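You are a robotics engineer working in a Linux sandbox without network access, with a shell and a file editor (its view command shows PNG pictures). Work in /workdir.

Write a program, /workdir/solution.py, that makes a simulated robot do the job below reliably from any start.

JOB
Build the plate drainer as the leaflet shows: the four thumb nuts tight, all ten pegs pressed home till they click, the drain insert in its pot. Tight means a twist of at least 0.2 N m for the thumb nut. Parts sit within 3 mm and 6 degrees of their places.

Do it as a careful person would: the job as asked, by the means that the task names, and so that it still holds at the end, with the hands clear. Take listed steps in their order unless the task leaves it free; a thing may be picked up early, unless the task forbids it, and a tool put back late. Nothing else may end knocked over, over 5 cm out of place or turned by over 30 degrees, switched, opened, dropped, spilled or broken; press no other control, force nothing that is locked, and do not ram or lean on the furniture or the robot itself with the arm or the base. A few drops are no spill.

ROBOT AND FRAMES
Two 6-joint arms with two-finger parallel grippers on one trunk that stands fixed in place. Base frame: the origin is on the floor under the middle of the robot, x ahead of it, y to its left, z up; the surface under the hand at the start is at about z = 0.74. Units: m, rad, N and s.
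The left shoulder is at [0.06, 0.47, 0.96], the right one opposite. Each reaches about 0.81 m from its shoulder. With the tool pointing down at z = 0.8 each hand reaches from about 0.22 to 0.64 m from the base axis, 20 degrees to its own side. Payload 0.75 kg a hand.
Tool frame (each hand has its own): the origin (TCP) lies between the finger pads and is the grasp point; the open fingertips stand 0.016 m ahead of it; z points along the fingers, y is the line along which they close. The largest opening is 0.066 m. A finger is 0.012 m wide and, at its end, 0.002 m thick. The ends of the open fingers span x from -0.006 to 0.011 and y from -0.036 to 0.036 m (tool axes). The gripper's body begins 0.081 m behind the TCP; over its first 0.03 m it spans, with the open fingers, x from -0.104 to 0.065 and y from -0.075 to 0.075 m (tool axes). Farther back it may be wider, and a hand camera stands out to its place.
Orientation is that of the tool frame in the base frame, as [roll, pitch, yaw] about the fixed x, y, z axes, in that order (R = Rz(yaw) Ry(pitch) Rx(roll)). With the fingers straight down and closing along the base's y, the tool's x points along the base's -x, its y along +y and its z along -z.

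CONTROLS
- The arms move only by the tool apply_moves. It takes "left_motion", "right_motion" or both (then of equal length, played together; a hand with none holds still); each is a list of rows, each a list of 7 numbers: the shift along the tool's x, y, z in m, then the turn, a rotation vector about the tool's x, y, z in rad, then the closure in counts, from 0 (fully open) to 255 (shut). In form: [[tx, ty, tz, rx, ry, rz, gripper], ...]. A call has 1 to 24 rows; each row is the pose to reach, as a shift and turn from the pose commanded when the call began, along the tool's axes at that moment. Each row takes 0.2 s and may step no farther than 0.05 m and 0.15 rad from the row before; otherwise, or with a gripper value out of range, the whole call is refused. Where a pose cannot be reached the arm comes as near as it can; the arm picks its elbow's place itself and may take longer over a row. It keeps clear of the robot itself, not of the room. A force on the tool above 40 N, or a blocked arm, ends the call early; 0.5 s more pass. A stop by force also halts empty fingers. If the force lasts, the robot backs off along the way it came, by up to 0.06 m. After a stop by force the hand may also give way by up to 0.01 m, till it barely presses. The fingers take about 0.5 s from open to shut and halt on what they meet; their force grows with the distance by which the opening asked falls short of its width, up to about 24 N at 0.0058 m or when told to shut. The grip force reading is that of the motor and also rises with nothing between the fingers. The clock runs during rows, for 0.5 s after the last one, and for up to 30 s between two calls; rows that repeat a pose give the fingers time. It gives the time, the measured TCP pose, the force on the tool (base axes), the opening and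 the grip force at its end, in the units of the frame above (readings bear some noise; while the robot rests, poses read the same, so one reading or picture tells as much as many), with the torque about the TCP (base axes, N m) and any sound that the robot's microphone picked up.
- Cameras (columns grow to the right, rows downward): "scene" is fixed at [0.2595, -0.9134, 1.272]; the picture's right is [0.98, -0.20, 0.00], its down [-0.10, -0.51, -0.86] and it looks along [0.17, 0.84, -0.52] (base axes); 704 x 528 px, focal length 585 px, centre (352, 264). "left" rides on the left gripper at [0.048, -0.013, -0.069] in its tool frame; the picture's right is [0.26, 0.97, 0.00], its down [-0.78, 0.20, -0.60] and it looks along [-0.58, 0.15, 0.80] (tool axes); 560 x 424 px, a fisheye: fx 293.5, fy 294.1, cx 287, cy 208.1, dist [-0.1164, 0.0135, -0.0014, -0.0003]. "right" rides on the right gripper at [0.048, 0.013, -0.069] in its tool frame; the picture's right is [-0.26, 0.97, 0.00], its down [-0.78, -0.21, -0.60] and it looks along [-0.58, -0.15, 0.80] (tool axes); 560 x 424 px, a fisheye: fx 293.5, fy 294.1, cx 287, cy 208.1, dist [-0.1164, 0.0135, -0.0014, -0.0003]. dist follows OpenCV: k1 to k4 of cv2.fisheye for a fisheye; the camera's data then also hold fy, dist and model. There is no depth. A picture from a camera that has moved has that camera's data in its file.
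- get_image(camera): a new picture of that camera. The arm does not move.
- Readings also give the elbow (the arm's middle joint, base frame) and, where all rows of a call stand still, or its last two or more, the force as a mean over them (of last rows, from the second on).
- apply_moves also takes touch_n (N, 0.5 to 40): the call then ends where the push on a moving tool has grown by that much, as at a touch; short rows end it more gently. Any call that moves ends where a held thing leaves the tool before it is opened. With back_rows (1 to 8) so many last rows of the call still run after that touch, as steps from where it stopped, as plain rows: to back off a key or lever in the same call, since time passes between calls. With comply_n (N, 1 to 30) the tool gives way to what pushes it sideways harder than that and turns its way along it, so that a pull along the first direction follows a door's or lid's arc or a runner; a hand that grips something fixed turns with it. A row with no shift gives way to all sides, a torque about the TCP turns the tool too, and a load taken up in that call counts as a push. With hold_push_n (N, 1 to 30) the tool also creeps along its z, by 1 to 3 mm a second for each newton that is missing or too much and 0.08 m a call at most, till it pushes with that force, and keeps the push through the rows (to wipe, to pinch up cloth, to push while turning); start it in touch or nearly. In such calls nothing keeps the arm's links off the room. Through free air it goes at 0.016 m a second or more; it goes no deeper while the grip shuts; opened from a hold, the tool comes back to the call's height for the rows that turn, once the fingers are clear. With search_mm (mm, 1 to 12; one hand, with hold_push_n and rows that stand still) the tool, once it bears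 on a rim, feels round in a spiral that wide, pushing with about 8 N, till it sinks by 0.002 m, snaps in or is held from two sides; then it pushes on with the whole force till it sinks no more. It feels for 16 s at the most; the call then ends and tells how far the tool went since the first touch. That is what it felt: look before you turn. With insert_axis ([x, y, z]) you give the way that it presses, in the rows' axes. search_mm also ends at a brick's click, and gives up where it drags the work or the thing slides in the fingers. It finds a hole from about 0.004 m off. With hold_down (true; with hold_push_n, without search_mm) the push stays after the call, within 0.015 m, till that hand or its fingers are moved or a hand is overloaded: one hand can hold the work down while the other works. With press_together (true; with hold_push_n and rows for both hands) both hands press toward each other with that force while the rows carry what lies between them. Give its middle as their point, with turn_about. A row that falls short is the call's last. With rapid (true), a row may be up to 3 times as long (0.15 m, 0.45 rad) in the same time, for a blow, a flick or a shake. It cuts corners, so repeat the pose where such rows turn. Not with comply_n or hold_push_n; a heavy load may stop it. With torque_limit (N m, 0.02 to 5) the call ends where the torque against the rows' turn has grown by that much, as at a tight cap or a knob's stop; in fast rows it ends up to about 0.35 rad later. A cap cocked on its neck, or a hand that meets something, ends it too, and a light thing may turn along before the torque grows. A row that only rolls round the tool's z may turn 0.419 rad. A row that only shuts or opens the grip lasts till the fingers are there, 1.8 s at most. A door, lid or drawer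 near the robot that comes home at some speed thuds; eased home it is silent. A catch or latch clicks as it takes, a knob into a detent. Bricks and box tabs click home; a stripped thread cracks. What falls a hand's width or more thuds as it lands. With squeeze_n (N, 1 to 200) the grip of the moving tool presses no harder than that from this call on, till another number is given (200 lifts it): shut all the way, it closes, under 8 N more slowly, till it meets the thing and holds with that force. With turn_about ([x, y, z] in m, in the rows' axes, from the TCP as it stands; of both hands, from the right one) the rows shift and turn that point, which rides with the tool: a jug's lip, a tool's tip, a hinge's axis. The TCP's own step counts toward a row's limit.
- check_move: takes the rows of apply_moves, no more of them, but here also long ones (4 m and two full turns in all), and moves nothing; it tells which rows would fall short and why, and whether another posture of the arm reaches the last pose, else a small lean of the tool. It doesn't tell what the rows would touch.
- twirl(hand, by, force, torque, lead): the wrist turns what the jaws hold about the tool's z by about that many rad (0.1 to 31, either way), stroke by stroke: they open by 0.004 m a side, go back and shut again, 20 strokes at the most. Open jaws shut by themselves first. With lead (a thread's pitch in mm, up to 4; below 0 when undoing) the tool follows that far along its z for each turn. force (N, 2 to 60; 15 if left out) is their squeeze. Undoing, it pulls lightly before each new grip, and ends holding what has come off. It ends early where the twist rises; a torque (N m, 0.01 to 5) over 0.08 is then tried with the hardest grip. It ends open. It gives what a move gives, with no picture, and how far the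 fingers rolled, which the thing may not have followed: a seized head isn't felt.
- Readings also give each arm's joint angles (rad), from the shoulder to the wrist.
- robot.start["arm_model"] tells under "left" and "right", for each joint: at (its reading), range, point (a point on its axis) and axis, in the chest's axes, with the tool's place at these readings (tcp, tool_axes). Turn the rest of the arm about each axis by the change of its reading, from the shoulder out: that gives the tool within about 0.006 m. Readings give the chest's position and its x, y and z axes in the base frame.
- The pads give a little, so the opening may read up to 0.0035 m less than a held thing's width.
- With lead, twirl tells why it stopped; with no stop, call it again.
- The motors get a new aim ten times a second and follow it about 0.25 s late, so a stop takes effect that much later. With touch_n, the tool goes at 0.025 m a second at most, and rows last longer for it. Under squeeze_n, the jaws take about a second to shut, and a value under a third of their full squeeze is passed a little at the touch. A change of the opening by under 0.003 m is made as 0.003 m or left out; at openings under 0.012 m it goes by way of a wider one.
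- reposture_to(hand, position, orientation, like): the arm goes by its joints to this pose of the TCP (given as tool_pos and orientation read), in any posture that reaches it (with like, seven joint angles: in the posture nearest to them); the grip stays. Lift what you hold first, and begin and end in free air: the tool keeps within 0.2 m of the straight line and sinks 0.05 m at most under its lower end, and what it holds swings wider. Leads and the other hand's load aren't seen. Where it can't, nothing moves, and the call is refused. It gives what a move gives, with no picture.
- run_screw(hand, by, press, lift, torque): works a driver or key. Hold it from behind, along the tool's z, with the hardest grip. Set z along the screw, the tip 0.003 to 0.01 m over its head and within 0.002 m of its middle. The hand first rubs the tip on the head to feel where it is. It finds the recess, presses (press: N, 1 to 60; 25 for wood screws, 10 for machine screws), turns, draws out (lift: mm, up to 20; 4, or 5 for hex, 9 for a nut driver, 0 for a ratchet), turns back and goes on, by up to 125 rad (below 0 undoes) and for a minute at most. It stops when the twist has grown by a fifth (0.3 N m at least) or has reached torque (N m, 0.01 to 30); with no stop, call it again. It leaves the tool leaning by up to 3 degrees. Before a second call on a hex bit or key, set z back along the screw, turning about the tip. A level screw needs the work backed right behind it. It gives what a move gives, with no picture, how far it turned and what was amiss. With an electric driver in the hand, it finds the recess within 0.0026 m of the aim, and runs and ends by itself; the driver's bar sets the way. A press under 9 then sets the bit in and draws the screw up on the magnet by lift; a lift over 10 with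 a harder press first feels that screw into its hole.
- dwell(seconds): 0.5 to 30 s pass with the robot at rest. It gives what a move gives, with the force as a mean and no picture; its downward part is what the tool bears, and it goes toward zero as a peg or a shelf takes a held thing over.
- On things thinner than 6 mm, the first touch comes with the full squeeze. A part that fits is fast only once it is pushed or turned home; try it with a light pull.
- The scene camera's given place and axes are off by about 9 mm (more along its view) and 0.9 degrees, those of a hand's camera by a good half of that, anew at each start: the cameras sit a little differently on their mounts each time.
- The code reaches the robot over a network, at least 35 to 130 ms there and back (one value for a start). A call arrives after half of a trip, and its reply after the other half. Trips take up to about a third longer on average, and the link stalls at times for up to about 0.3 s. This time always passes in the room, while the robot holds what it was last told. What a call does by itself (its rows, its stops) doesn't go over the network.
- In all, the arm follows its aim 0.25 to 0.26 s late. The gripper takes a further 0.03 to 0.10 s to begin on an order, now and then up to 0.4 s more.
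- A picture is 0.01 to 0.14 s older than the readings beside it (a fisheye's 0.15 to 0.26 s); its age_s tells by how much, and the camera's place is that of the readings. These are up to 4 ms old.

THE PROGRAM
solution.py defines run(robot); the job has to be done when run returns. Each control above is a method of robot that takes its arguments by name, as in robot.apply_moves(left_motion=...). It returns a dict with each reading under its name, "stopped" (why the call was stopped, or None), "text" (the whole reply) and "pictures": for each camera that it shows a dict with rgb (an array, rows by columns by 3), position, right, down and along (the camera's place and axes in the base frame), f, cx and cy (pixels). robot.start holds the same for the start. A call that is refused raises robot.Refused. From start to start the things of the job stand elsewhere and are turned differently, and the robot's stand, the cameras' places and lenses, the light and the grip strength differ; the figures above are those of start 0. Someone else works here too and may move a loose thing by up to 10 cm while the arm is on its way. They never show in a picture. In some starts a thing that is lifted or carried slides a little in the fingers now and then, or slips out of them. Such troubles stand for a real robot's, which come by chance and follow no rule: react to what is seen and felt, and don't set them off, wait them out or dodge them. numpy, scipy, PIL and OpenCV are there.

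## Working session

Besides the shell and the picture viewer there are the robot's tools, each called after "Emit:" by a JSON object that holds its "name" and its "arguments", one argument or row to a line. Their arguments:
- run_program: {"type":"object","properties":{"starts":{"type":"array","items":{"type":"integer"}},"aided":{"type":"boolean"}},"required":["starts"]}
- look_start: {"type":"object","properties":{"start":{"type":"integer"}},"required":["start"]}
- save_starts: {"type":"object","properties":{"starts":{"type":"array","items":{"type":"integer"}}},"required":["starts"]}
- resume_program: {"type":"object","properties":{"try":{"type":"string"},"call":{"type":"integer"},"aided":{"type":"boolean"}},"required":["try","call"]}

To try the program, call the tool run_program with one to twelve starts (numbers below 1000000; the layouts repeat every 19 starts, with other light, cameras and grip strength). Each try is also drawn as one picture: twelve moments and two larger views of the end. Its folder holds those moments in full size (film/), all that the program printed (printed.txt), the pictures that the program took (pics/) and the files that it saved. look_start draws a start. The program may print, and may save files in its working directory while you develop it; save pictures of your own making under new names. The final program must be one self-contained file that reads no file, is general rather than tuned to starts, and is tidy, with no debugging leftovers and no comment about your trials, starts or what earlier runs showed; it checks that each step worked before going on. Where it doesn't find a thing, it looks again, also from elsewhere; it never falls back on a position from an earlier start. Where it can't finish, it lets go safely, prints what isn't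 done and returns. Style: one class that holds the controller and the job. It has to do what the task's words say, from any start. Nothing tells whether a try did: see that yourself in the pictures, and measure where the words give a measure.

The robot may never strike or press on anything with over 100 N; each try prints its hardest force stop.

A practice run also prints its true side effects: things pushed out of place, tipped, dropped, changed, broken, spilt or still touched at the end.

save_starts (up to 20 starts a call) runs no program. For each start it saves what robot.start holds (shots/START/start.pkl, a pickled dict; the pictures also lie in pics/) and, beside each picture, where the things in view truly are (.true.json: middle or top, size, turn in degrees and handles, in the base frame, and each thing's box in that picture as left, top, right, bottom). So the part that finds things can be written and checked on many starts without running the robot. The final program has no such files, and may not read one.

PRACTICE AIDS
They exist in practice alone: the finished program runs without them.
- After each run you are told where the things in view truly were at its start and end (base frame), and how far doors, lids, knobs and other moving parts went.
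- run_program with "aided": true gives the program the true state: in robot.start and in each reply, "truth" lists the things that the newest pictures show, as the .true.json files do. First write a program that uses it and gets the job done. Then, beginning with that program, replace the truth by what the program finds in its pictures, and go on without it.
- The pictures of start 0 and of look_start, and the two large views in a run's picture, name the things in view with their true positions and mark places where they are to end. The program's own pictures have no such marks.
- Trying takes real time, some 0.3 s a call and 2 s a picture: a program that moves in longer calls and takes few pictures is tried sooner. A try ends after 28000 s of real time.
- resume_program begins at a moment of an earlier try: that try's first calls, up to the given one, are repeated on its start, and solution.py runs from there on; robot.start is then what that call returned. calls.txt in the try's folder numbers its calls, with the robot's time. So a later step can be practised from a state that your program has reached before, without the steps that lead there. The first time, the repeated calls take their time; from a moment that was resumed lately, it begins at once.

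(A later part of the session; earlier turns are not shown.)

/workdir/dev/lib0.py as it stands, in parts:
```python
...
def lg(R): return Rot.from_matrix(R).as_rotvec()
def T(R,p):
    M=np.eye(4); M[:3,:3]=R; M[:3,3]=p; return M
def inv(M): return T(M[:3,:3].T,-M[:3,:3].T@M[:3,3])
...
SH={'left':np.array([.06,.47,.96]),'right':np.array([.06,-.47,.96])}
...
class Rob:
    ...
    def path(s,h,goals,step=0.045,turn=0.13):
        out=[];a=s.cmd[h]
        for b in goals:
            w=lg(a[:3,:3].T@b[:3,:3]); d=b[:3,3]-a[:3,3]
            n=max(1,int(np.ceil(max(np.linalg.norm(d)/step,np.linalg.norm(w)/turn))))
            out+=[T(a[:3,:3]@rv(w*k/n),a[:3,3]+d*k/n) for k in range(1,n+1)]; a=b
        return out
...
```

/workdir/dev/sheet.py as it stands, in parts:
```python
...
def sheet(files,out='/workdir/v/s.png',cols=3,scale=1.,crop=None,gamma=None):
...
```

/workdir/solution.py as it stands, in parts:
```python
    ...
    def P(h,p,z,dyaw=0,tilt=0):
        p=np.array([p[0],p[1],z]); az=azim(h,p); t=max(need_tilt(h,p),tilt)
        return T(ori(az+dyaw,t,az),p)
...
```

View /workdir/v/s.png

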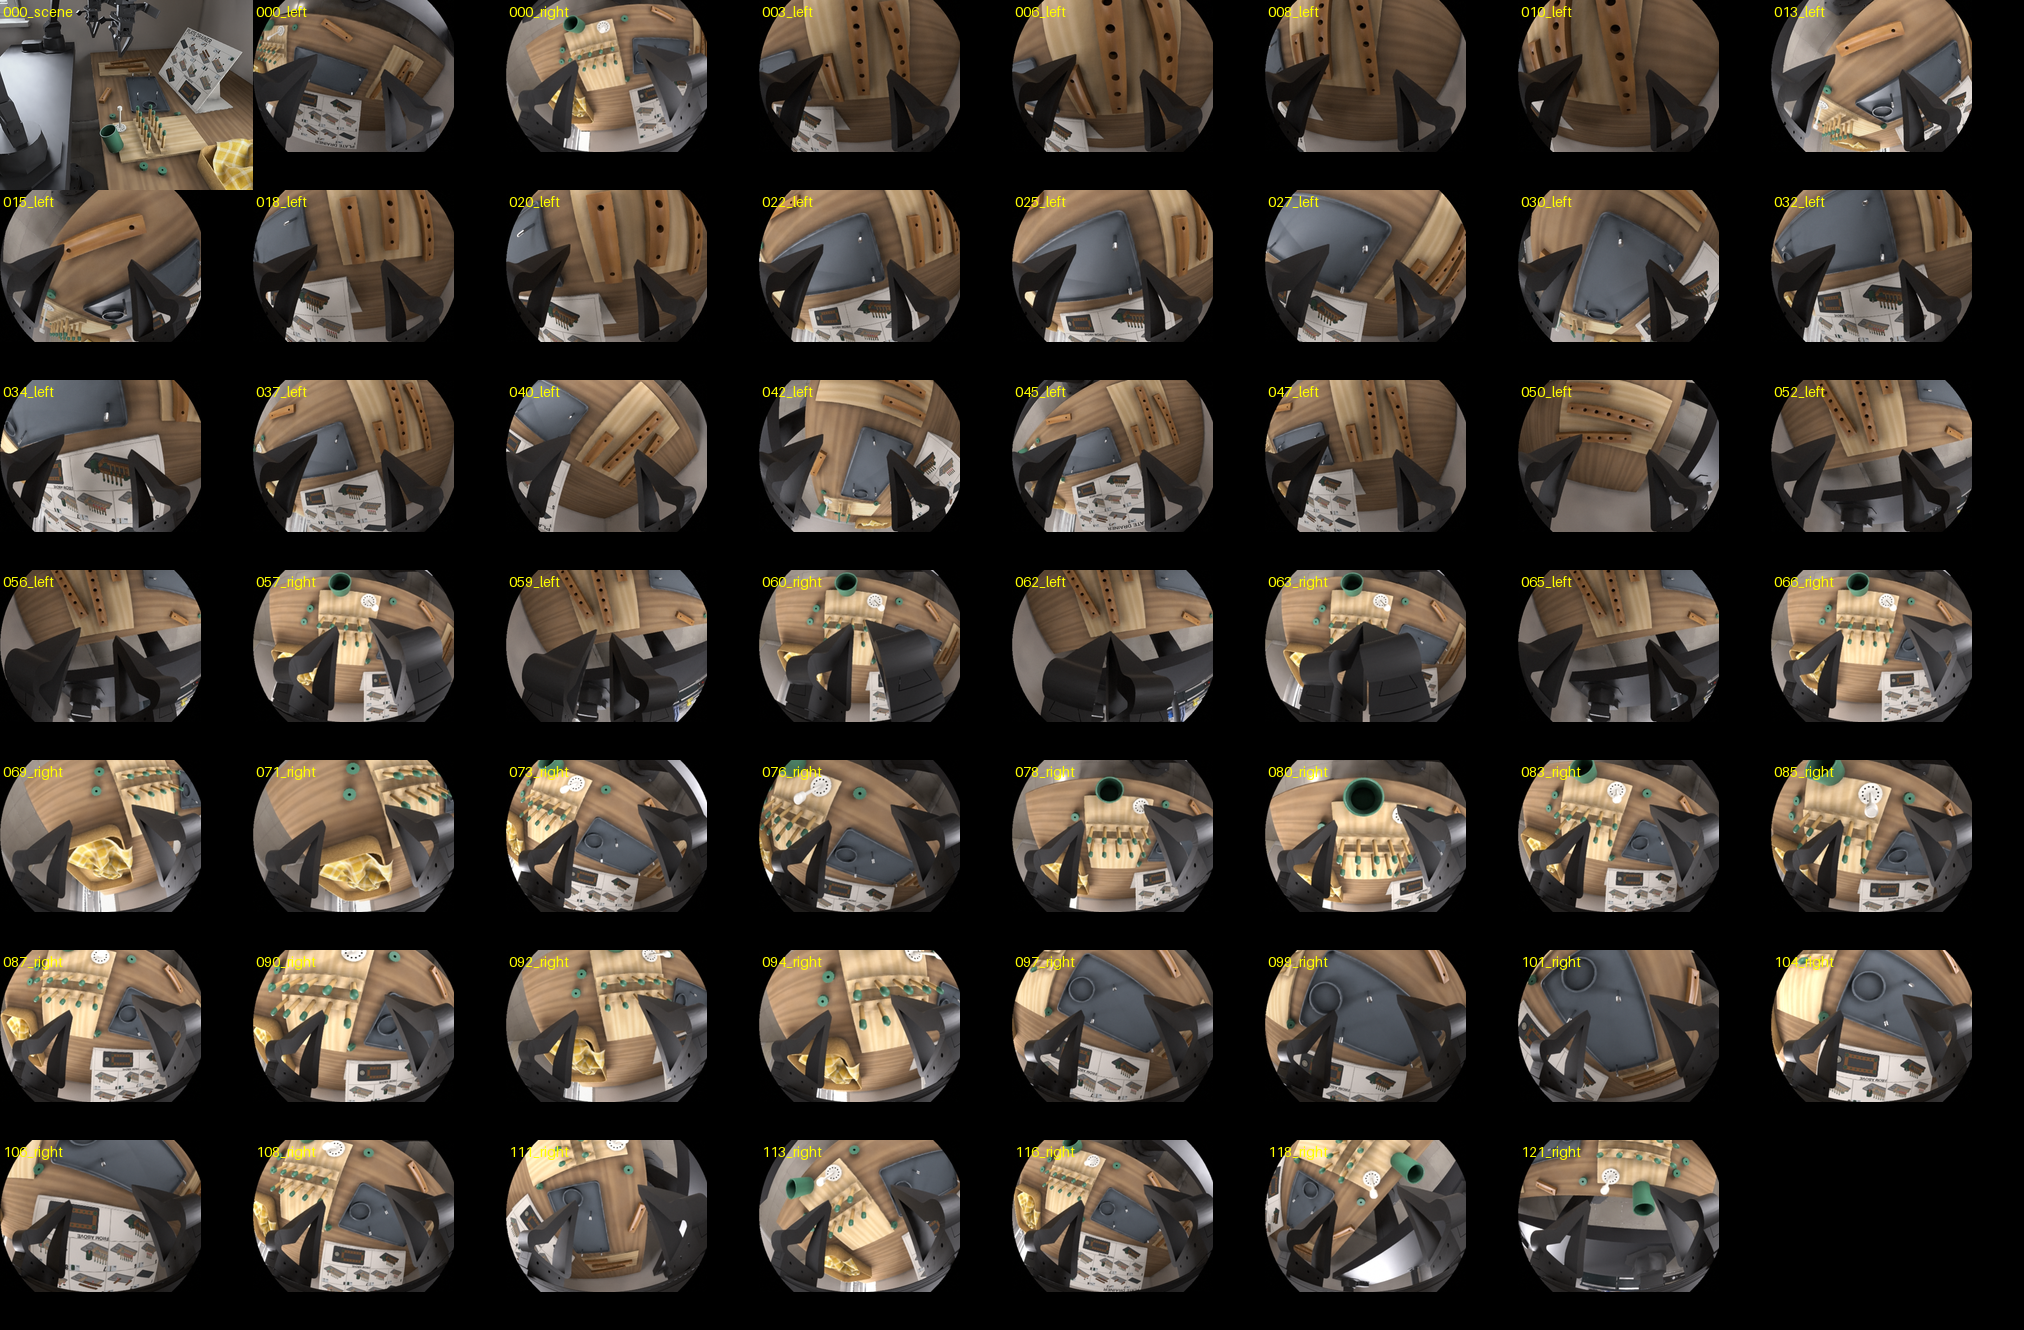

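```bash
cd /workdir; python3 dev/sheet.py 004_start0 6 20 25 99 90 62 -c 3 -s 1.2; python3 - <<'E'
import pickle,sys,numpy as np
sys.path.insert(0,'dev')
from lib0 import *
np.set_printoptions(precision=1,suppress=True,linewidth=200)
L=pickle.load(open('runs/004_start0/log.pkl','rb'))
print(len(L))
for name,e in L[1:]:
    if name!='apply_moves': continue
    r=e['r']
    for h in SH:
        if h+'_motion' in e['kw']:
            M=T(Rot.from_euler('xyz',r[h+'_orientation']).as_matrix(),r[h+'_tool_pos']); C=e['cmd'][h]
            print(e['n'],h[0],(M[:3,3]-C[:3,3])*1e3,np.degrees(lg(M[:3,:3]@C[:3,:3].T)),' '.join('%.3f'%q for q in r[h+'_joint angles']),r[h+'_wrist_force'],r['stopped'] or '')
E
tail -3 runs/004_start0/calls.txt
```

```text
104
1 l [-1.5 -0.2 -2.5] [-0.5  0.9  0.1] 0.386 -0.122 0.000 1.920 0.016 1.354 -0.010 [6.2, -2.7, 2.1] 
1 r [ 2.5  0.2 -3.7] [-0.3  0.9 -0.1] 0.389 -0.106 0.000 1.908 0.002 1.356 -0.003 [8.5, 3.6, 1.5] 
2 l [-4.6 -0.3  2.8] [-0.8  0.5  0.3] 0.415 0.463 0.000 1.593 0.017 1.089 -0.007 [-7.8, 3.7, 0.2] 
4 l [ 1.6 -4.1  7. ] [-1.1 -0.3  0.3] 0.417 0.571 0.000 1.618 0.021 0.942 -0.007 [1.5, 0.2, 2.9] 
6 l [-2.7 -3.5  0.8] [-0.9  0.1 -0.3] 0.230 0.517 0.000 1.504 0.017 1.119 -0.012 [-4.4, 0.5, 1.3] 
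8 l [ 2.6 -4.3  4. ] [-1.  -0.5 -0.1] 0.229 0.623 0.000 1.532 0.019 0.976 -0.012 [2.6, -0.7, 2.6] 
10 l [1.4 0.3 2.9] [-0.3 -0.1  0.4] 1.079 0.885 0.000 0.824 0.002 1.428 0.002 [-7.3, 14.9, -0.9] 
12 l [ 2.5 -2.5  8.7] [-0.6 -0.2  0.4] 1.079 0.951 0.000 0.880 0.002 1.299 0.002 [2.9, -2.3, 3.2] 
14 l [-2.  -2.5  1.8] [-0.6  0.3  0. ] 0.476 0.826 0.000 0.942 0.012 1.377 -0.003 [-14.0, 6.6, -0.8] 
16 l [ 1.4 -3.8  6.5] [-0.8  0.1  0. ] 0.476 0.901 0.000 0.986 0.012 1.250 -0.003 [2.3, -1.5, 3.4] 
18 l [ -4.4   1.  -10.2] [0.4 1.2 0.1] 0.705 0.855 0.000 0.859 0.010 1.450 0.000 [-5.8, 5.7, -3.1] 
20 l [ 1.1 -2.9  7.4] [-0.6  0.   0.1] 0.705 0.901 0.000 0.913 0.010 1.321 -0.002 [0.0, -0.3, 2.9] 
22 l [ 1.3 -3.2  7.1] [-0.9 -0.1 -0.4] 0.705 0.899 0.000 0.920 0.010 1.311 0.789 [1.8, -1.5, 2.6] 
24 l [ 0.8 -1.8  9.6] [-0.8 -0.1  0.2] 0.703 0.894 0.000 0.922 0.009 1.318 -0.803 [1.5, -1.4, 2.9] 
26 l [ 0.4 -3.6  6.8] [-0.9 -0.1 -0.4] 0.660 0.977 0.000 0.705 0.010 1.326 -0.010 [4.0, -3.2, 3.4] 
28 l [-1.8 -3.2  8.1] [-0.7 -0.1 -0.1] 0.621 1.000 0.000 0.723 0.010 1.080 0.000 [2.3, -1.6, 3.2] 
30 l [  0.8  -0.9 -11.9] [0.2 1.1 0.1] 0.658 0.506 0.000 1.251 0.009 1.403 -0.003 [10.1, -7.3, 0.1] 
32 l [  0.   -0.4 -11.5] [ 0.3  1.3 -0.2] 0.660 0.504 0.000 1.253 0.009 1.407 0.991 [5.2, -2.9, -2.1] 
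34 l [ -0.7   0.  -11.6] [0.4 1.3 0.2] 0.660 0.503 0.000 1.257 0.007 1.405 -1.000 [7.2, -5.7, -0.5] 
36 l [  0.8  -0.7 -12.6] [0.6 1.6 0.1] 0.717 0.326 0.000 1.204 0.010 1.639 -0.003 [1.3, -0.4, -3.9] 
38 l [-0.5 -2.   6.2] [-1.2 -0.4 -0.1] 0.468 0.312 0.000 1.499 0.016 1.316 -0.009 [1.0, -1.0, 3.9] 
40 l [-0.7 -0.6  3.3] [-1.  -0.1 -0.1] 0.464 0.316 0.000 1.503 0.016 1.314 1.990 [-0.7, 0.2, 1.4] 
42 l [-0.3 -0.1  3. ] [ -0.9  -0.6 -69.8] 0.463 0.316 0.000 1.503 0.016 1.314 3.053 [-3.6, 1.5, 0.2] 
44 l [ 104.3 -104.3  -12.7] [  2.8   0.8 167. ] 0.456 0.316 0.000 1.389 0.021 1.464 3.054 [0.5, -0.1, -5.0] 
45 l [ 104.9 -103.9  -10.4] [  2.7   0.8 167.4] 0.456 0.314 0.000 1.381 0.019 1.473 3.061 [-1.1, 0.9, -4.8] 
45 r [ 1.1 -0.8 -1.4] [ 0.1  0.2 -0.2] 0.386 -0.120 0.000 1.915 0.003 1.351 -0.005 [1.6, -0.5, -0.3] 
48 l [ 105.  -103.9   -9.9] [  2.7   1.1 167.4] 0.454 0.314 0.000 1.381 0.023 1.473 3.060 [4.9, -3.7, -0.4] 
48 r [ 1.2 -0.8 -1.3] [ 0.   0.2 -0.2] 0.386 -0.120 0.000 1.915 0.002 1.351 -0.003 [0.3, -0.8, -1.0] 
51 l [ 105.2 -103.8   -9.3] [  2.6   0.9 167.4] 0.454 0.314 0.000 1.381 0.021 1.473 3.060 [2.5, -1.1, -1.7] 
51 r [ 1.  -0.6 -1.3] [ 0.   0.2 -0.2] 0.387 -0.120 0.000 1.915 0.002 1.351 -0.002 [2.2, 0.4, 1.7] 
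54 l [ 105.4 -103.7   -8.9] [  2.5   0.8 167.4] 0.456 0.312 0.000 1.381 0.019 1.473 3.060 [4.3, -0.9, -1.2] 
54 r [ 1.1 -0.5 -1.3] [ 0.   0.1 -0.2] 0.387 -0.120 0.000 1.916 0.002 1.351 -0.002 [0.4, 0.1, -1.1] 
57 r [-2.7  3.6  0.4] [0.6 0.1 0.5] -0.108 0.150 0.000 1.752 0.010 1.244 -0.010 [-8.9, 0.9, -0.7] 
59 r [1.4 2.8 5.7] [ 0.6 -0.5  0.1] -0.108 0.251 0.000 1.864 0.010 1.021 -0.007 [2.3, -0.2, 3.6] 
61 r [ 0.9 -1.7  3.3] [ 0.1 -0.1 -0.3] 0.749 0.120 0.000 1.782 0.000 1.237 -0.002 [-6.0, -6.2, -2.8] 
63 r [3.2 0.6 6.6] [ 0.3 -0.4 -0.2] 0.749 0.227 0.000 1.897 0.002 1.009 -0.003 [1.8, 0.8, 3.0] 
65 r [ 2.   2.2 -4.2] [ 0.1  0.1 -0.1] 0.325 -0.216 0.000 2.199 0.003 1.161 0.003 [7.5, 3.7, -0.9] 
67 r [1.3 1.3 5.8] [ 0.5 -0.8 -0.1] 0.325 -0.106 0.000 2.337 0.003 0.895 0.000 [1.3, 0.7, 3.6] 
69 r [-2.8 -0.8  0.7] [ 0.4 -0.3 -0.2] 0.539 -0.002 0.000 1.946 0.003 1.189 0.002 [-6.7, -4.7, -2.6] 
71 r [0.8 0.6 6.9] [ 0.6 -0.6  0.2] 0.538 0.113 0.000 2.058 0.003 0.956 -0.007 [1.3, 1.8, 4.0] 
73 r [-2.6 -2.4  4.1] [ 0.2 -0.2  0.2] 0.480 0.209 0.000 1.656 0.000 1.271 -0.005 [-7.8, -4.2, -2.1] 
75 r [2.4 0.  7.6] [ 0.3 -0.6  0.1] 0.480 0.312 0.000 1.763 0.000 1.054 -0.005 [1.5, 0.6, 3.6] 
77 r [ 2.5  0.2 -6.8] [0.2 0.7 0.2] 0.103 0.112 0.000 1.829 0.005 1.213 -0.009 [7.4, 0.5, -1.3] 
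79 r [1.1 1.  5.1] [ 0.4 -0.8 -0.1] 0.106 0.187 0.000 1.960 0.005 0.981 -0.003 [2.2, 0.0, 3.7] 
81 r [ 2.3 -1.8  1.7] [-0.  -0.  -0.4] 0.730 0.759 0.000 0.930 0.000 1.454 0.000 [-11.7, -11.2, -2.2] 
83 r [ 3.8 -0.4  6. ] [ 0.3 -0.3 -0.3] 0.730 0.822 0.000 1.035 0.000 1.278 -0.002 [3.3, 3.3, 3.6] 
85 r [3.3 1.5 6.9] [ 0.2 -0.4 -0.2] 0.733 0.826 0.000 1.025 -0.002 1.285 -0.599 [1.6, 1.4, 3.9] 
87 r [-0.7  0.4 -1.4] [-0.3  0.4  0.3] 0.606 0.792 0.000 0.979 0.000 1.381 -0.005 [6.4, 4.8, 2.4] 
89 r [ 3.1 -1.8  6. ] [ 0.1 -0.  -0.1] 0.609 0.920 0.000 0.696 0.002 1.297 -0.003 [1.3, -0.1, 3.4] 
91 r [-0.6 -1.  -9.7] [-0.5  0.6 -0.1] 0.614 0.267 0.000 1.621 0.000 1.269 0.000 [8.2, 6.2, -1.0] 
93 r [-0.9 -1.4 -8.1] [-0.5  0.8 -0.5] 0.614 0.265 0.000 1.618 0.000 1.276 -0.993 [-1.9, -1.2, -3.8] 
95 r [-1.  -0.9 -6.2] [-0.5  0.8  0.1] 0.616 0.264 0.000 1.613 0.002 1.281 0.997 [-1.9, -0.3, -1.8] 
97 r [  1.    0.8 -10.9] [-1.3  1.3 -0.3] 0.703 0.108 0.000 1.506 -0.003 1.560 0.007 [0.9, 0.4, -5.0] 
99 r [1.  1.  2.2] [ 0.2 -0.1 -0.1] 0.407 0.072 0.000 1.850 0.002 1.218 -2.000 [2.8, 2.2, 2.6] 
101 r [0.1 1.5 0.5] [ -0.   -0.2 -70.3] 0.414 0.072 0.000 1.855 -0.003 1.211 -3.049 [0.0, -0.1, -0.6] 
103 r [ 40.4  51.5 -10. ] [  -2.    -1.4 -179.4] 0.417 0.047 0.000 1.749 -0.003 1.372 -3.049 [0.3, -0.7, -4.5] 
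101 124.0 s apply_moves
102 124.2 s get_image
103 125.5 s apply_moves
```

View /workdir/v/s.png

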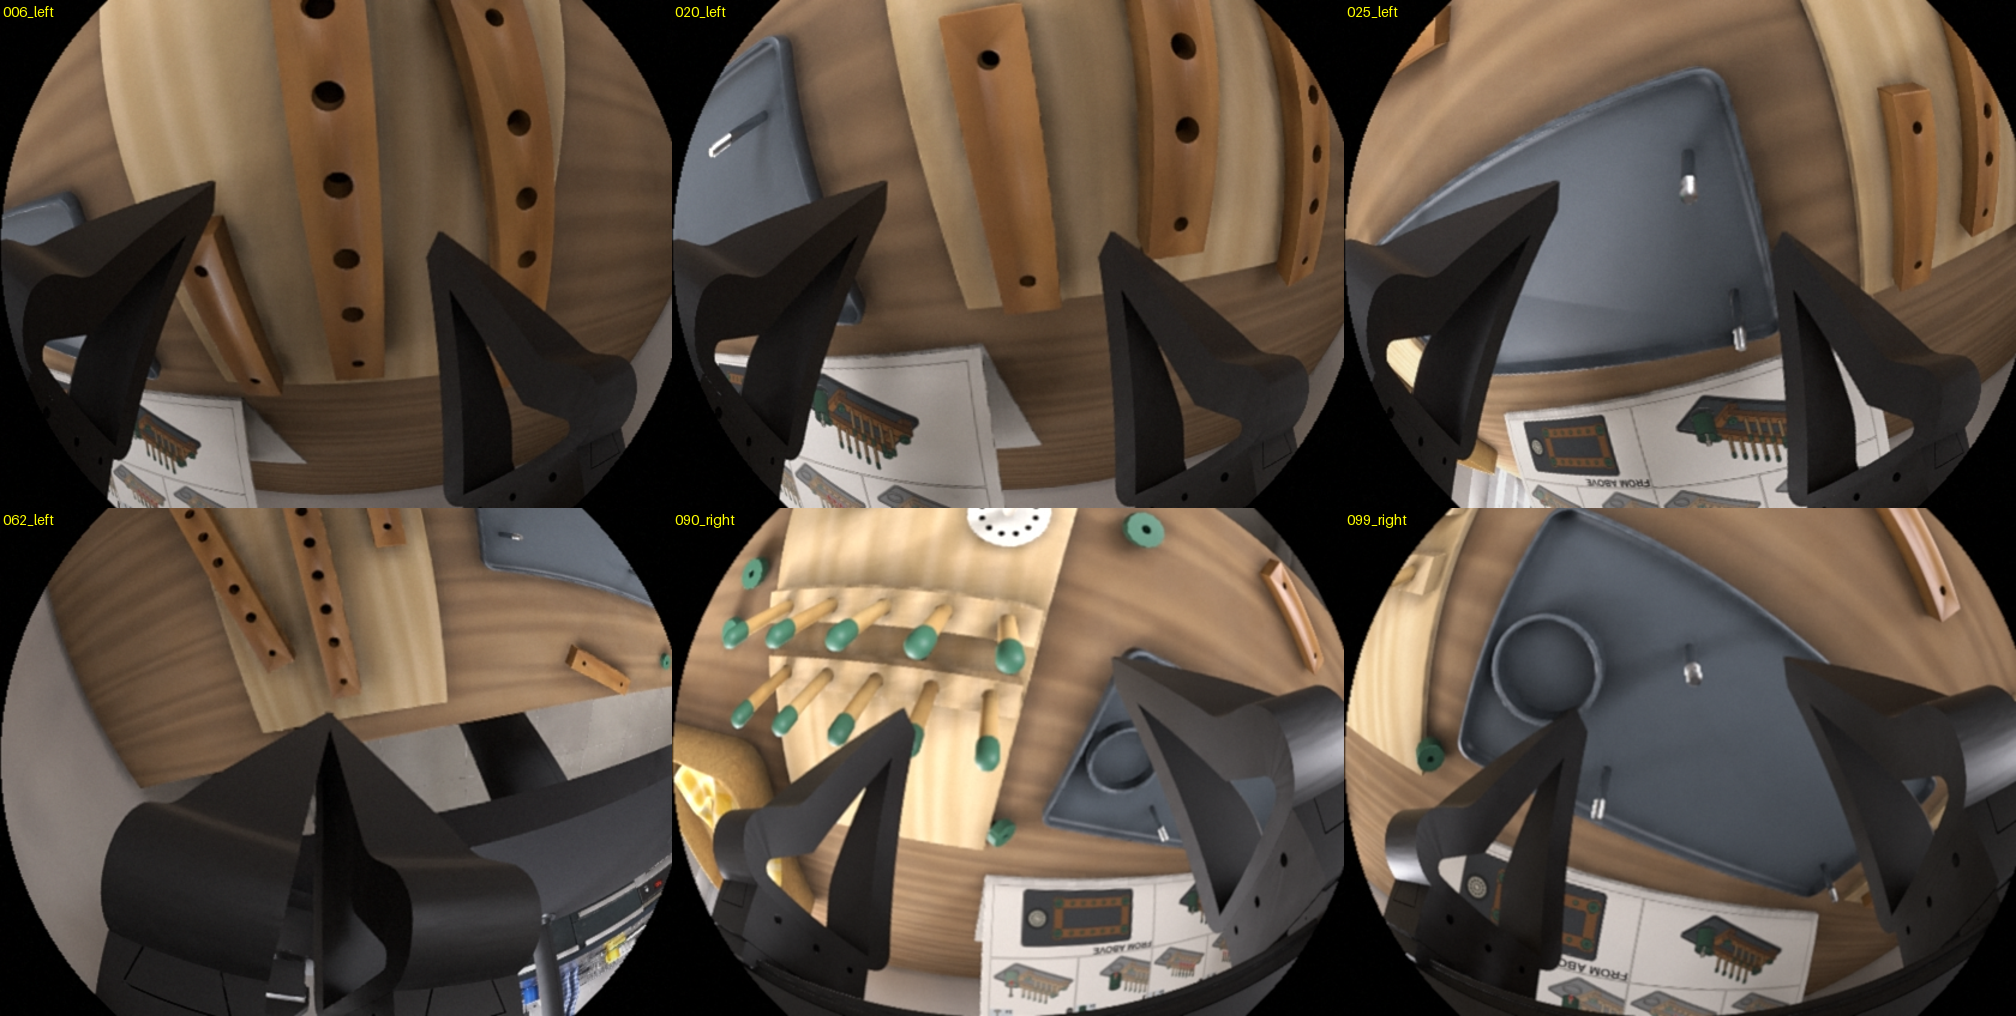

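```bash
cd /workdir; cat > dev/data.py <<'E'
import sys,glob,os,json,pickle,numpy as np,cv2
sys.path.insert(0,'/workdir/dev')
from lib0 import *
np.set_printoptions(precision=2,suppress=True,linewidth=200)
def project(c,P):
    x,y,z=P[...,0],P[...,1],P[...,2]; r=np.hypot(x,y)+1e-12
    if 'dist' not in c: return np.stack([c['cx']+c['f']*x/z,c['cy']+c['f']*y/z],-1)
    t=np.arctan2(r,z); k=c['dist']; t2=t*t; d=t*(1+t2*(k[0]+t2*(k[1]+t2*(k[2]+t2*k[3]))))/r
    return np.stack([c['cx']+c['f']*d*x,c['cy']+c['fy']*d*y],-1)
def rays(c,uv):
    uv=np.asarray(uv,float); x=(uv[...,0]-c['cx'])/c['f']; y=(uv[...,1]-c['cy'])/c.get('fy',c['f']); d=np.hypot(x,y)+1e-12
    if 'dist' in c:
        k=c['dist']; t=d.copy()
        for _ in range(12): t2=t*t; t=np.minimum(d/(1+t2*(k[0]+t2*(k[1]+t2*(k[2]+t2*k[3])))),1.6)
    else: t=np.arctan(d)
    return np.stack([np.sin(t)*x/d,np.sin(t)*y/d,np.cos(t)],-1)
def campose(c):
    R=np.array([c['right'],c['down'],c['along']]).T; u,_,v=np.linalg.svd(R); return T(u@v,c['position'])
def load(run):
    L=pickle.load(open(f'/workdir/runs/{run}/log.pkl','rb'))
    fs=sorted([f for f in glob.glob(f'/workdir/runs/{run}/pics/*.png') if not os.path.basename(f).startswith('000')],key=lambda f:int(os.path.basename(f).split('_')[0]))
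    out=[];last=L[0][1];i=0
    for name,e in L[1:]:
        if 'time_s' in e['r']: last=e['r']
        if name=='get_image':
            f=fs[i];i+=1;h=e['kw']['camera'];c=json.load(open(f[:-4]+'.json'))
            d=dict(f=f,h=h,c=c,C=campose(c),n=e['n'],id=int(os.path.basename(f).split('_')[0]),truth=e['r'].get('truth'))
            if h!='scene': d.update(tool=T(Rot.from_euler('xyz',last[h+'_orientation']).as_matrix(),last[h+'_tool_pos']),q=np.delete(last[h+'_joint angles'],2),w=last[h+'_grip_width'],cmd=e['cmd'][h])
            out.append(d)
    return L[0][1],out
def rgb(d): return cv2.imread(d['f'])[...,::-1].copy()
def ap(M,P): return P@M[:3,:3].T+M[:3,3]
E
python3 - <<'E'
import sys; sys.path.insert(0,'/workdir/dev')
from data import *
for run in ['004_start0','004_start1','004_start13']:
    st,D=load(run)
    for h in SH:
        X=[inv(d['tool'])@d['C'] for d in D if d['h']==h]
        p=np.array([x[:3,3] for x in X])*1e3; w=np.degrees([lg(x[:3,:3]) for x in X])
        c=[d for d in D if d['h']==h][0]['c']
        print(run,h,p.mean(0),p.std(0),w.mean(0),w.std(0),c['f'],c['fy'],c['cx'],c['cy'],c['dist'])
for s in range(0,19,3):
    d=pickle.load(open(f'shots/{s}/start.pkl','rb'))
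    for h in SH:
        c=d['pictures'][h]; X=inv(T(Rot.from_euler('xyz',d[h+'_orientation']).as_matrix(),d[h+'_tool_pos']))@campose(c)
        print(s,h,X[:3,3]*1e3,np.degrees(lg(X[:3,:3])),c['f'],c['cx'],c['cy'],c['rgb'].shape)
E
```

```text
004_start0 left [ 47.86 -12.46 -69.71] [0.29 0.4  0.35] [-31.11 -24.    72.4 ] [0.07 0.08 0.03] 293.5 294.1 287.0 208.1 [-0.1164, 0.0135, -0.0014, -0.0003]
004_start0 right [ 47.39  12.83 -69.49] [0.2  0.32 0.28] [-25.6  -33.36 100.77] [0.06 0.07 0.05] 293.5 294.1 287.0 208.1 [-0.1164, 0.0135, -0.0014, -0.0003]
004_start1 left [ 48.06 -12.68 -69.93] [0.48 0.31 0.15] [-31.12 -24.    72.45] [0.07 0.08 0.04] 293.5 294.1 287.0 208.1 [-0.1164, 0.0135, -0.0014, -0.0003]
004_start1 right [ 47.83  13.2  -69.66] [0.26 0.34 0.14] [-25.59 -33.34 100.83] [0.06 0.06 0.04] 293.5 294.1 287.0 208.1 [-0.1164, 0.0135, -0.0014, -0.0003]
004_start13 left [ 48.06 -12.9  -70.04] [0.43 0.49 0.2 ] [-31.14 -23.96  72.44] [0.05 0.04 0.04] 293.5 294.1 287.0 208.1 [-0.1164, 0.0135, -0.0014, -0.0003]
004_start13 right [ 48.23  13.04 -69.71] [0.39 0.27 0.14] [-25.68 -33.32 100.8 ] [0.04 0.04 0.04] 293.5 294.1 287.0 208.1 [-0.1164, 0.0135, -0.0014, -0.0003]
0 left [ 47.84 -12.32 -69.51] [-31.09 -23.96  72.43] 293.5 287.0 208.1 (424, 560, 3)
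0 right [ 47.27  13.11 -69.86] [-25.59 -33.4  100.74] 293.5 287.0 208.1 (424, 560, 3)
3 left [ 47.63 -12.98 -69.49] [-31.18 -23.9   72.49] 293.5 287.0 208.1 (424, 560, 3)
3 right [ 47.64  11.93 -69.7 ] [-25.72 -33.21 100.72] 293.5 287.0 208.1 (424, 560, 3)
6 left [ 47.41 -12.72 -69.96] [-31.08 -23.98  72.52] 293.5 287.0 208.1 (424, 560, 3)
6 right [ 47.47  12.32 -69.55] [-25.56 -33.44 100.87] 293.5 287.0 208.1 (424, 560, 3)
9 left [ 47.37 -12.52 -70.15] [-31.17 -24.12  72.44] 293.5 287.0 208.1 (424, 560, 3)
9 right [ 47.21  12.28 -69.65] [-25.77 -33.39 100.79] 293.5 287.0 208.1 (424, 560, 3)
12 left [ 48.22 -12.98 -69.91] [-31.19 -24.04  72.51] 293.5 287.0 208.1 (424, 560, 3)
12 right [ 47.78  12.16 -69.69] [-25.69 -33.35 100.89] 293.5 287.0 208.1 (424, 560, 3)
15 left [ 47.17 -13.26 -70.03] [-31.16 -23.89  72.41] 293.5 287.0 208.1 (424, 560, 3)
15 right [ 47.11  12.06 -69.6 ] [-25.72 -33.32 100.7 ] 293.5 287.0 208.1 (424, 560, 3)
18 left [ 47.78 -13.58 -70.01] [-31.03 -23.87  72.47] 293.5 287.0 208.1 (424, 560, 3)
18 right [ 48.37  12.19 -69.63] [-25.57 -33.31 100.86] 293.5 287.0 208.1 (424, 560, 3)
```

```bash
cd /workdir; cat > dev/lm.py <<'E'
from data import *
from scipy.optimize import least_squares
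from scipy.spatial import cKDTree
def holes(im):
    R=im[...,0].astype(np.float32); bg=cv2.medianBlur(im,31).astype(np.float32)
    wood=(bg[...,0]>1.45*bg[...,2])&(bg[...,0]>40)
    m=((R<0.6*bg[...,0])&wood).astype(np.uint8)
    n,l,s,c=cv2.connectedComponentsWithStats(m)
    return np.array([c[i] for i in range(1,n) if 5<s[i,4]<900 and s[i,4]>0.6*s[i,2]*s[i,3] and max(s[i,2],s[i,3])<2.2*min(s[i,2],s[i,3])]).reshape(-1,2)
def greens(im):
    f=im.astype(np.float32); m=((f[...,1]>1.08*f[...,0]+3)&(f[...,1]>1.03*f[...,2])).astype(np.uint8)
    cs,_=cv2.findContours(m,cv2.RETR_EXTERNAL,cv2.CHAIN_APPROX_NONE); o=[]
    for c in cs:
        M=cv2.moments(c)
        if 15<M['m00']<3000 and M['m00']>0.9*cv2.contourArea(cv2.convexHull(c)): o.append((M['m10']/M['m00'],M['m01']/M['m00']))
    return np.array(o).reshape(-1,2)
def marks(tr):
    H=[];G=[]
    for t in tr:
        c=np.array(t['centre']);a=np.radians(t['yaw']);u=np.array([np.cos(a),np.sin(a),0])
        if t['name']=='peg rail' and t['tilt']==0: H+=[c+u*s+[0,0,.009] for s in (-.105,-.07,-.035,0,.035,.07,.105)]
        if t['name']=='short bearer' and t['tilt']==0: H+=[c+u*s+[0,0,.008] for s in (-.05,.05)]
        if t['name']=='thumb nut': G.append(c)
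        if t['name']=='plate peg': G+=[c+[0,0,.034],c+[.05,0,.034]]
    return np.array(H),np.array(G)
if __name__=='__main__':
    from sheet import sheet
    st,D=load('004_start0'); H,G=marks(st['truth']); o=[]
    for d in D:
        if d['id'] in (3,6,37,45,87,108):
            im=rgb(d); a,b=holes(im),greens(im); Ci=inv(d['C'])
            for p in np.r_[a,b]: cv2.drawMarker(im,tuple(np.round(p).astype(int)),(255,255,0),cv2.MARKER_CROSS,5)
            for p in project(d['c'],ap(Ci,np.r_[H,G])): cv2.circle(im,tuple(np.round(p).astype(int)),2,(0,255,255),-1)
            o.append(im)
    sheet(o)
E
cd dev; python3 lm.py
```

```text
(no output)
```

View /workdir/v/s.png

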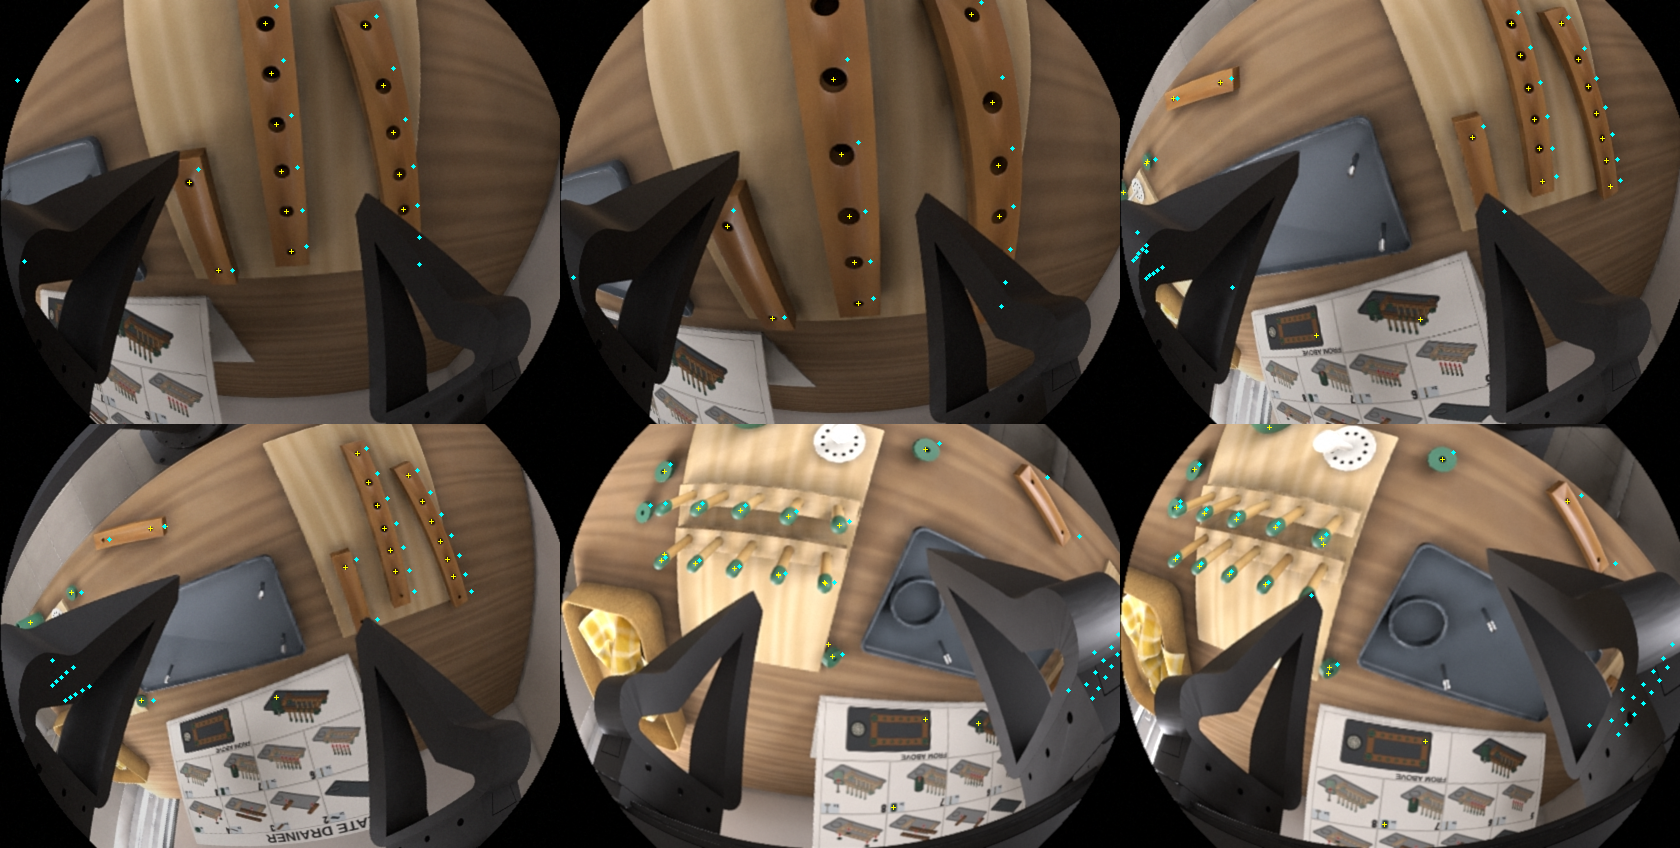

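```bash
cd /workdir/dev; cat > ba0.py <<'E'
from lm import *
def ex(v): return T(rv(v[3:6]),v[:3])
def ba(run,h,show=True):
    st,D=load(run); D=[d for d in D if d['h']==h and d['w']>.06]; tr=st['truth']
    objs=[t for t in tr if (t['name'] in('peg rail','short bearer') and t['tilt']==0) or t['name']=='thumb nut']
    pegs=[t for t in tr if t['name']=='plate peg']
    for d in D: im=rgb(d); d['H']=holes(im); d['G']=greens(im)
    # g: pitch, rail stud, bearer stud, peg z, row2 dx, row2 dy
    def marks(g,o):
        H=[];G=[]
        for t,e in zip(objs,o.reshape(-1,3)):
            c=np.array(t['centre'])+[e[0],e[1],0];a=np.radians(t['yaw'])+e[2];u=np.array([np.cos(a),np.sin(a),0])
            if t['name']=='peg rail': H+=[c+u*s+[0,0,.009] for s in (-g[1],-2*g[0],-g[0],0,g[0],2*g[0],g[1])]
            if t['name']=='short bearer': H+=[c+u*s+[0,0,.008] for s in (-g[2],g[2])]
            if t['name']=='thumb nut': G.append(c)
        for t in pegs: c=np.array(t['centre']);G+=[c+[0,0,g[3]],c+[g[4],g[5],g[3]]]
        return np.array(H),np.array(G)
    g0=np.array([.032,.105,.048,.034,.05,0]); no=len(objs)*3
    def unpack(x): return x[:6],x[6:12],x[12:12+no],x[12+no:].reshape(-1,6)
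    def cam(d,c,e): return T(np.eye(3),d['tool'][:3,3])@ex(e)@T(np.eye(3),-d['tool'][:3,3])@d['tool']@ex(c)@inv(d['tool'])@d['C']
    x=np.r_[g0,np.zeros(6+no+6*len(D))]
    for gate,se in ((22,.02),(14,.05),(9,.2),(5,1),(3,2),(2.5,2)):
        g,c,o,E=unpack(x); H,G=marks(g,o); A=[]
        for d,e in zip(D,E):
            Ci=inv(cam(d,c,e)); a=[];P=np.r_[H,G]; uv=project(d['c'],ap(Ci,P))
            for det,off,n in ((d['H'],0,len(H)),(d['G'],len(H),len(G))):
                if len(det):
                    dd,ii=cKDTree(uv[off:off+n]).query(det); a+=[(i+off,*p) for i,p,k in zip(ii,det,dd) if k<gate]
            A.append(np.array(a).reshape(-1,3))
        def res(x):
            g,c,o,E=unpack(x); P=np.concatenate(marks(g,o)); r=[]
            for d,e,a in zip(D,E,A):
                v=(project(d['c'],ap(inv(cam(d,c,e)),P[a[:,0].astype(int)]))-a[:,1:]).ravel()/.5; s=gate/1.5
                r.append(np.sign(v)*s*np.sqrt(np.log1p((v/s)**2)))
            return np.concatenate(r+[(g-g0)/.003,c/np.r_[[.01]*3,[.1]*3],o/np.tile([.0003,.0003,.005],len(objs)),(E/np.r_[[.005]*3,[.02]*3]/se).ravel()])
        s=least_squares(res,x,x_scale=.01,max_nfev=8); x=s.x
    g,c,o,E=unpack(x); print(run,h,'geom',g*1e3,'tool err',c[:3]*1e3,np.degrees(c[3:]),'rms',np.sqrt(np.mean(s.fun[:2*sum(map(len,A))]**2))*.5)
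    out=[]
    for d,e,a in zip(D,E,A):
        d['Ct']=cam(d,c,e); d['na']=len(a)
        if len(a)>=7:
            out.append(d)
            if show: print('  ',d['id'],len(a),d['q'],e[:3]*1e3,np.degrees(e[3:]))
    return st,out
if __name__=='__main__':
    O={}
    for run in ['004_start0','004_start1','004_start13','004_start16']:
        for h in SH: O[run,h]=ba(run,h,run=='004_start0')
    pickle.dump(O,open('ba0.pkl','wb'))
E
time python3 ba0.py
```

```text
004_start0 left geom [ 31.99 104.03  44.92  28.46  59.19  17.53] tool err [6.23 3.81 0.  ] [-0.76  0.32 -1.48] rms 0.23794362866887095
   3 13 [ 0.41  0.46  1.59  0.02  1.09 -0.01] [-0.15  0.39 -0.42] [ 0.53  0.08 -0.23]
   6 11 [ 0.42  0.57  1.62  0.02  0.94 -0.01] [-0.36 -0.04 -0.43] [ 0.35  0.18 -0.38]
   8 11 [ 0.23  0.52  1.5   0.02  1.12 -0.01] [-0.39  0.42 -0.51] [ 0.62  0.29 -0.2 ]
   10 9 [ 0.23  0.62  1.53  0.02  0.98 -0.01] [-0.8   0.24 -0.69] [ 0.44  0.25 -0.37]
   13 10 [1.08 0.89 0.82 0.   1.43 0.  ] [ 0.65  1.12 -0.28] [-0.14 -0.27  0.12]
   15 7 [1.08 0.95 0.88 0.   1.3  0.  ] [-0.46 -0.52  0.76] [ 0.65 -0.38 -0.09]
   18 10 [ 0.48  0.83  0.94  0.01  1.38 -0.  ] [-0.33  0.09 -0.73] [0.51 0.04 0.05]
   20 8 [ 0.48  0.9   0.99  0.01  1.25 -0.  ] [-0.66  0.02 -0.71] [ 0.3   0.17 -0.06]
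   22 10 [0.7  0.85 0.86 0.01 1.45 0.  ] [-0.48  0.39 -0.35] [ 0.34 -0.19  0.06]
   37 17 [ 0.66  0.51  1.25  0.01  1.4  -0.  ] [ 0.78  0.44 -0.44] [ 0.53 -0.05  0.08]
   40 12 [0.66 0.5  1.25 0.01 1.41 0.99] [ 0.7  -0.43  0.28] [ 0.72 -0.61  0.28]
   42 8 [ 0.66  0.5   1.26  0.01  1.41 -1.  ] [ 1.49  0.19 -0.4 ] [1.   0.36 0.15]
   45 16 [ 0.72  0.33  1.2   0.01  1.64 -0.  ] [ 0.69  1.67 -0.57] [ 0.45 -0.33  0.34]
   47 14 [ 0.47  0.31  1.5   0.02  1.32 -0.01] [ 0.75  1.37 -0.46] [ 0.48 -0.01  0.03]
   50 13 [0.46 0.32 1.5  0.02 1.31 1.99] [ 0.47 -0.65 -0.17] [ 1.36 -0.63 -0.01]
   52 13 [0.46 0.32 1.5  0.02 1.31 3.05] [ 0.93 -0.26  0.12] [ 1.63 -0.31  0.02]
   65 14 [0.46 0.31 1.38 0.02 1.47 3.06] [ 0.61 -2.08 -0.28] [ 2.25 -0.34  0.13]
004_start0 right geom [ 32.   105.    45.79  31.75  49.73   0.05] tool err [ 1.57  1.34 -8.71] [-2.67  0.52 -0.56] rms 0.21668772802684094
   66 13 [ 0.39 -0.12  1.92  0.    1.35 -0.  ] [-0.44  1.57  0.57] [0.42 0.42 0.44]
   69 12 [-0.11  0.15  1.75  0.01  1.24 -0.01] [ 1.26  2.64 -0.19] [0.34 0.13 0.19]
   71 10 [-0.11  0.25  1.86  0.01  1.02 -0.01] [2.36 1.21 0.43] [ 0.23  0.34 -0.21]
   73 12 [ 0.75  0.12  1.78  0.    1.24 -0.  ] [-0.04 -1.32  1.09] [0.15 0.7  0.11]
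   76 9 [ 0.75  0.23  1.9   0.    1.01 -0.  ] [ 0.85 -1.73  1.57] [-0.19  0.75 -0.57]
   78 13 [ 0.33 -0.22  2.2   0.    1.16  0.  ] [0.12 1.88 0.09] [0.27 0.36 0.01]
   80 11 [ 0.33 -0.11  2.34  0.    0.9   0.  ] [ 1.34  0.66 -1.08] [-0.09  0.08 -0.61]
   83 13 [ 0.54 -0.    1.95  0.    1.19  0.  ] [-0.12 -0.27  0.65] [0.24 0.48 0.02]
   85 10 [ 0.54  0.11  2.06  0.    0.96 -0.01] [ 0.91 -0.7   0.54] [-0.12  0.49 -0.6 ]
   87 12 [ 0.48  0.21  1.66  0.    1.27 -0.01] [-0.7  -0.19  0.27] [0.26 0.26 0.17]
   90 13 [ 0.48  0.31  1.76  0.    1.05 -0.01] [ 0.15 -1.04  0.1 ] [ 0.02  0.2  -0.4 ]
   92 9 [ 0.1   0.11  1.83  0.01  1.21 -0.01] [ 0.47  1.32 -0.5 ] [0.55 0.1  0.02]
   94 9 [ 0.11  0.19  1.96  0.01  0.98 -0.  ] [ 1.18  0.36 -0.42] [ 0.25  0.15 -0.59]
   108 13 [0.61 0.27 1.62 0.   1.27 0.  ] [-0.22 -0.63 -0.05] [0.12 0.4  0.14]
   113 8 [0.62 0.26 1.61 0.   1.28 1.  ] [ 0.56 -1.92 -0.03] [-1.03  2.78  0.1 ]
   116 14 [ 0.7   0.11  1.51 -0.    1.56  0.01] [-1.47 -0.51  0.72] [0.24 0.53 1.  ]
   118 8 [ 0.41  0.07  1.85  0.    1.22 -2.  ] [-3.12 -0.36  0.14] [ 5.01  0.98 -0.  ]
004_start1 left geom [ 31.92 103.76  44.95  34.97  41.03  -6.59] tool err [-2.73 -1.7  -6.51] [ 0.03 -0.66  1.58] rms 0.22309338307362137
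004_start1 right geom [ 32.   105.    45.26  31.64  49.74   0.08] tool err [-8.94 -2.28  5.96] [-0.61 -0.59  2.26] rms 0.2532117919317673
004_start13 left geom [ 31.91 103.77  44.86  34.03  48.91   0.68] tool err [-1.79  3.16 -7.59] [ 0.57 -1.26  0.71] rms 0.17248876586401965
004_start13 right geom [ 32.   109.01  48.    31.61  49.65  -0.01] tool err [-6.54 -2.84 13.52] [0.93 0.24 2.84] rms 0.22014986178278276
004_start16 left geom [30.99 97.48 46.69 32.13 50.82  0.96] tool err [ 1.68 -7.27 -9.82] [-3.51  1.4   0.39] rms 0.4829317373579158
004_start16 right geom [ 32.   105.    45.34  30.52  49.92  -0.77] tool err [ 5.63 -4.07 -1.65] [-2.72  1.41  6.1 ] rms 0.30563343530646897
real	2m9.604s
user	2m39.110s
sys	0m0.514s
```

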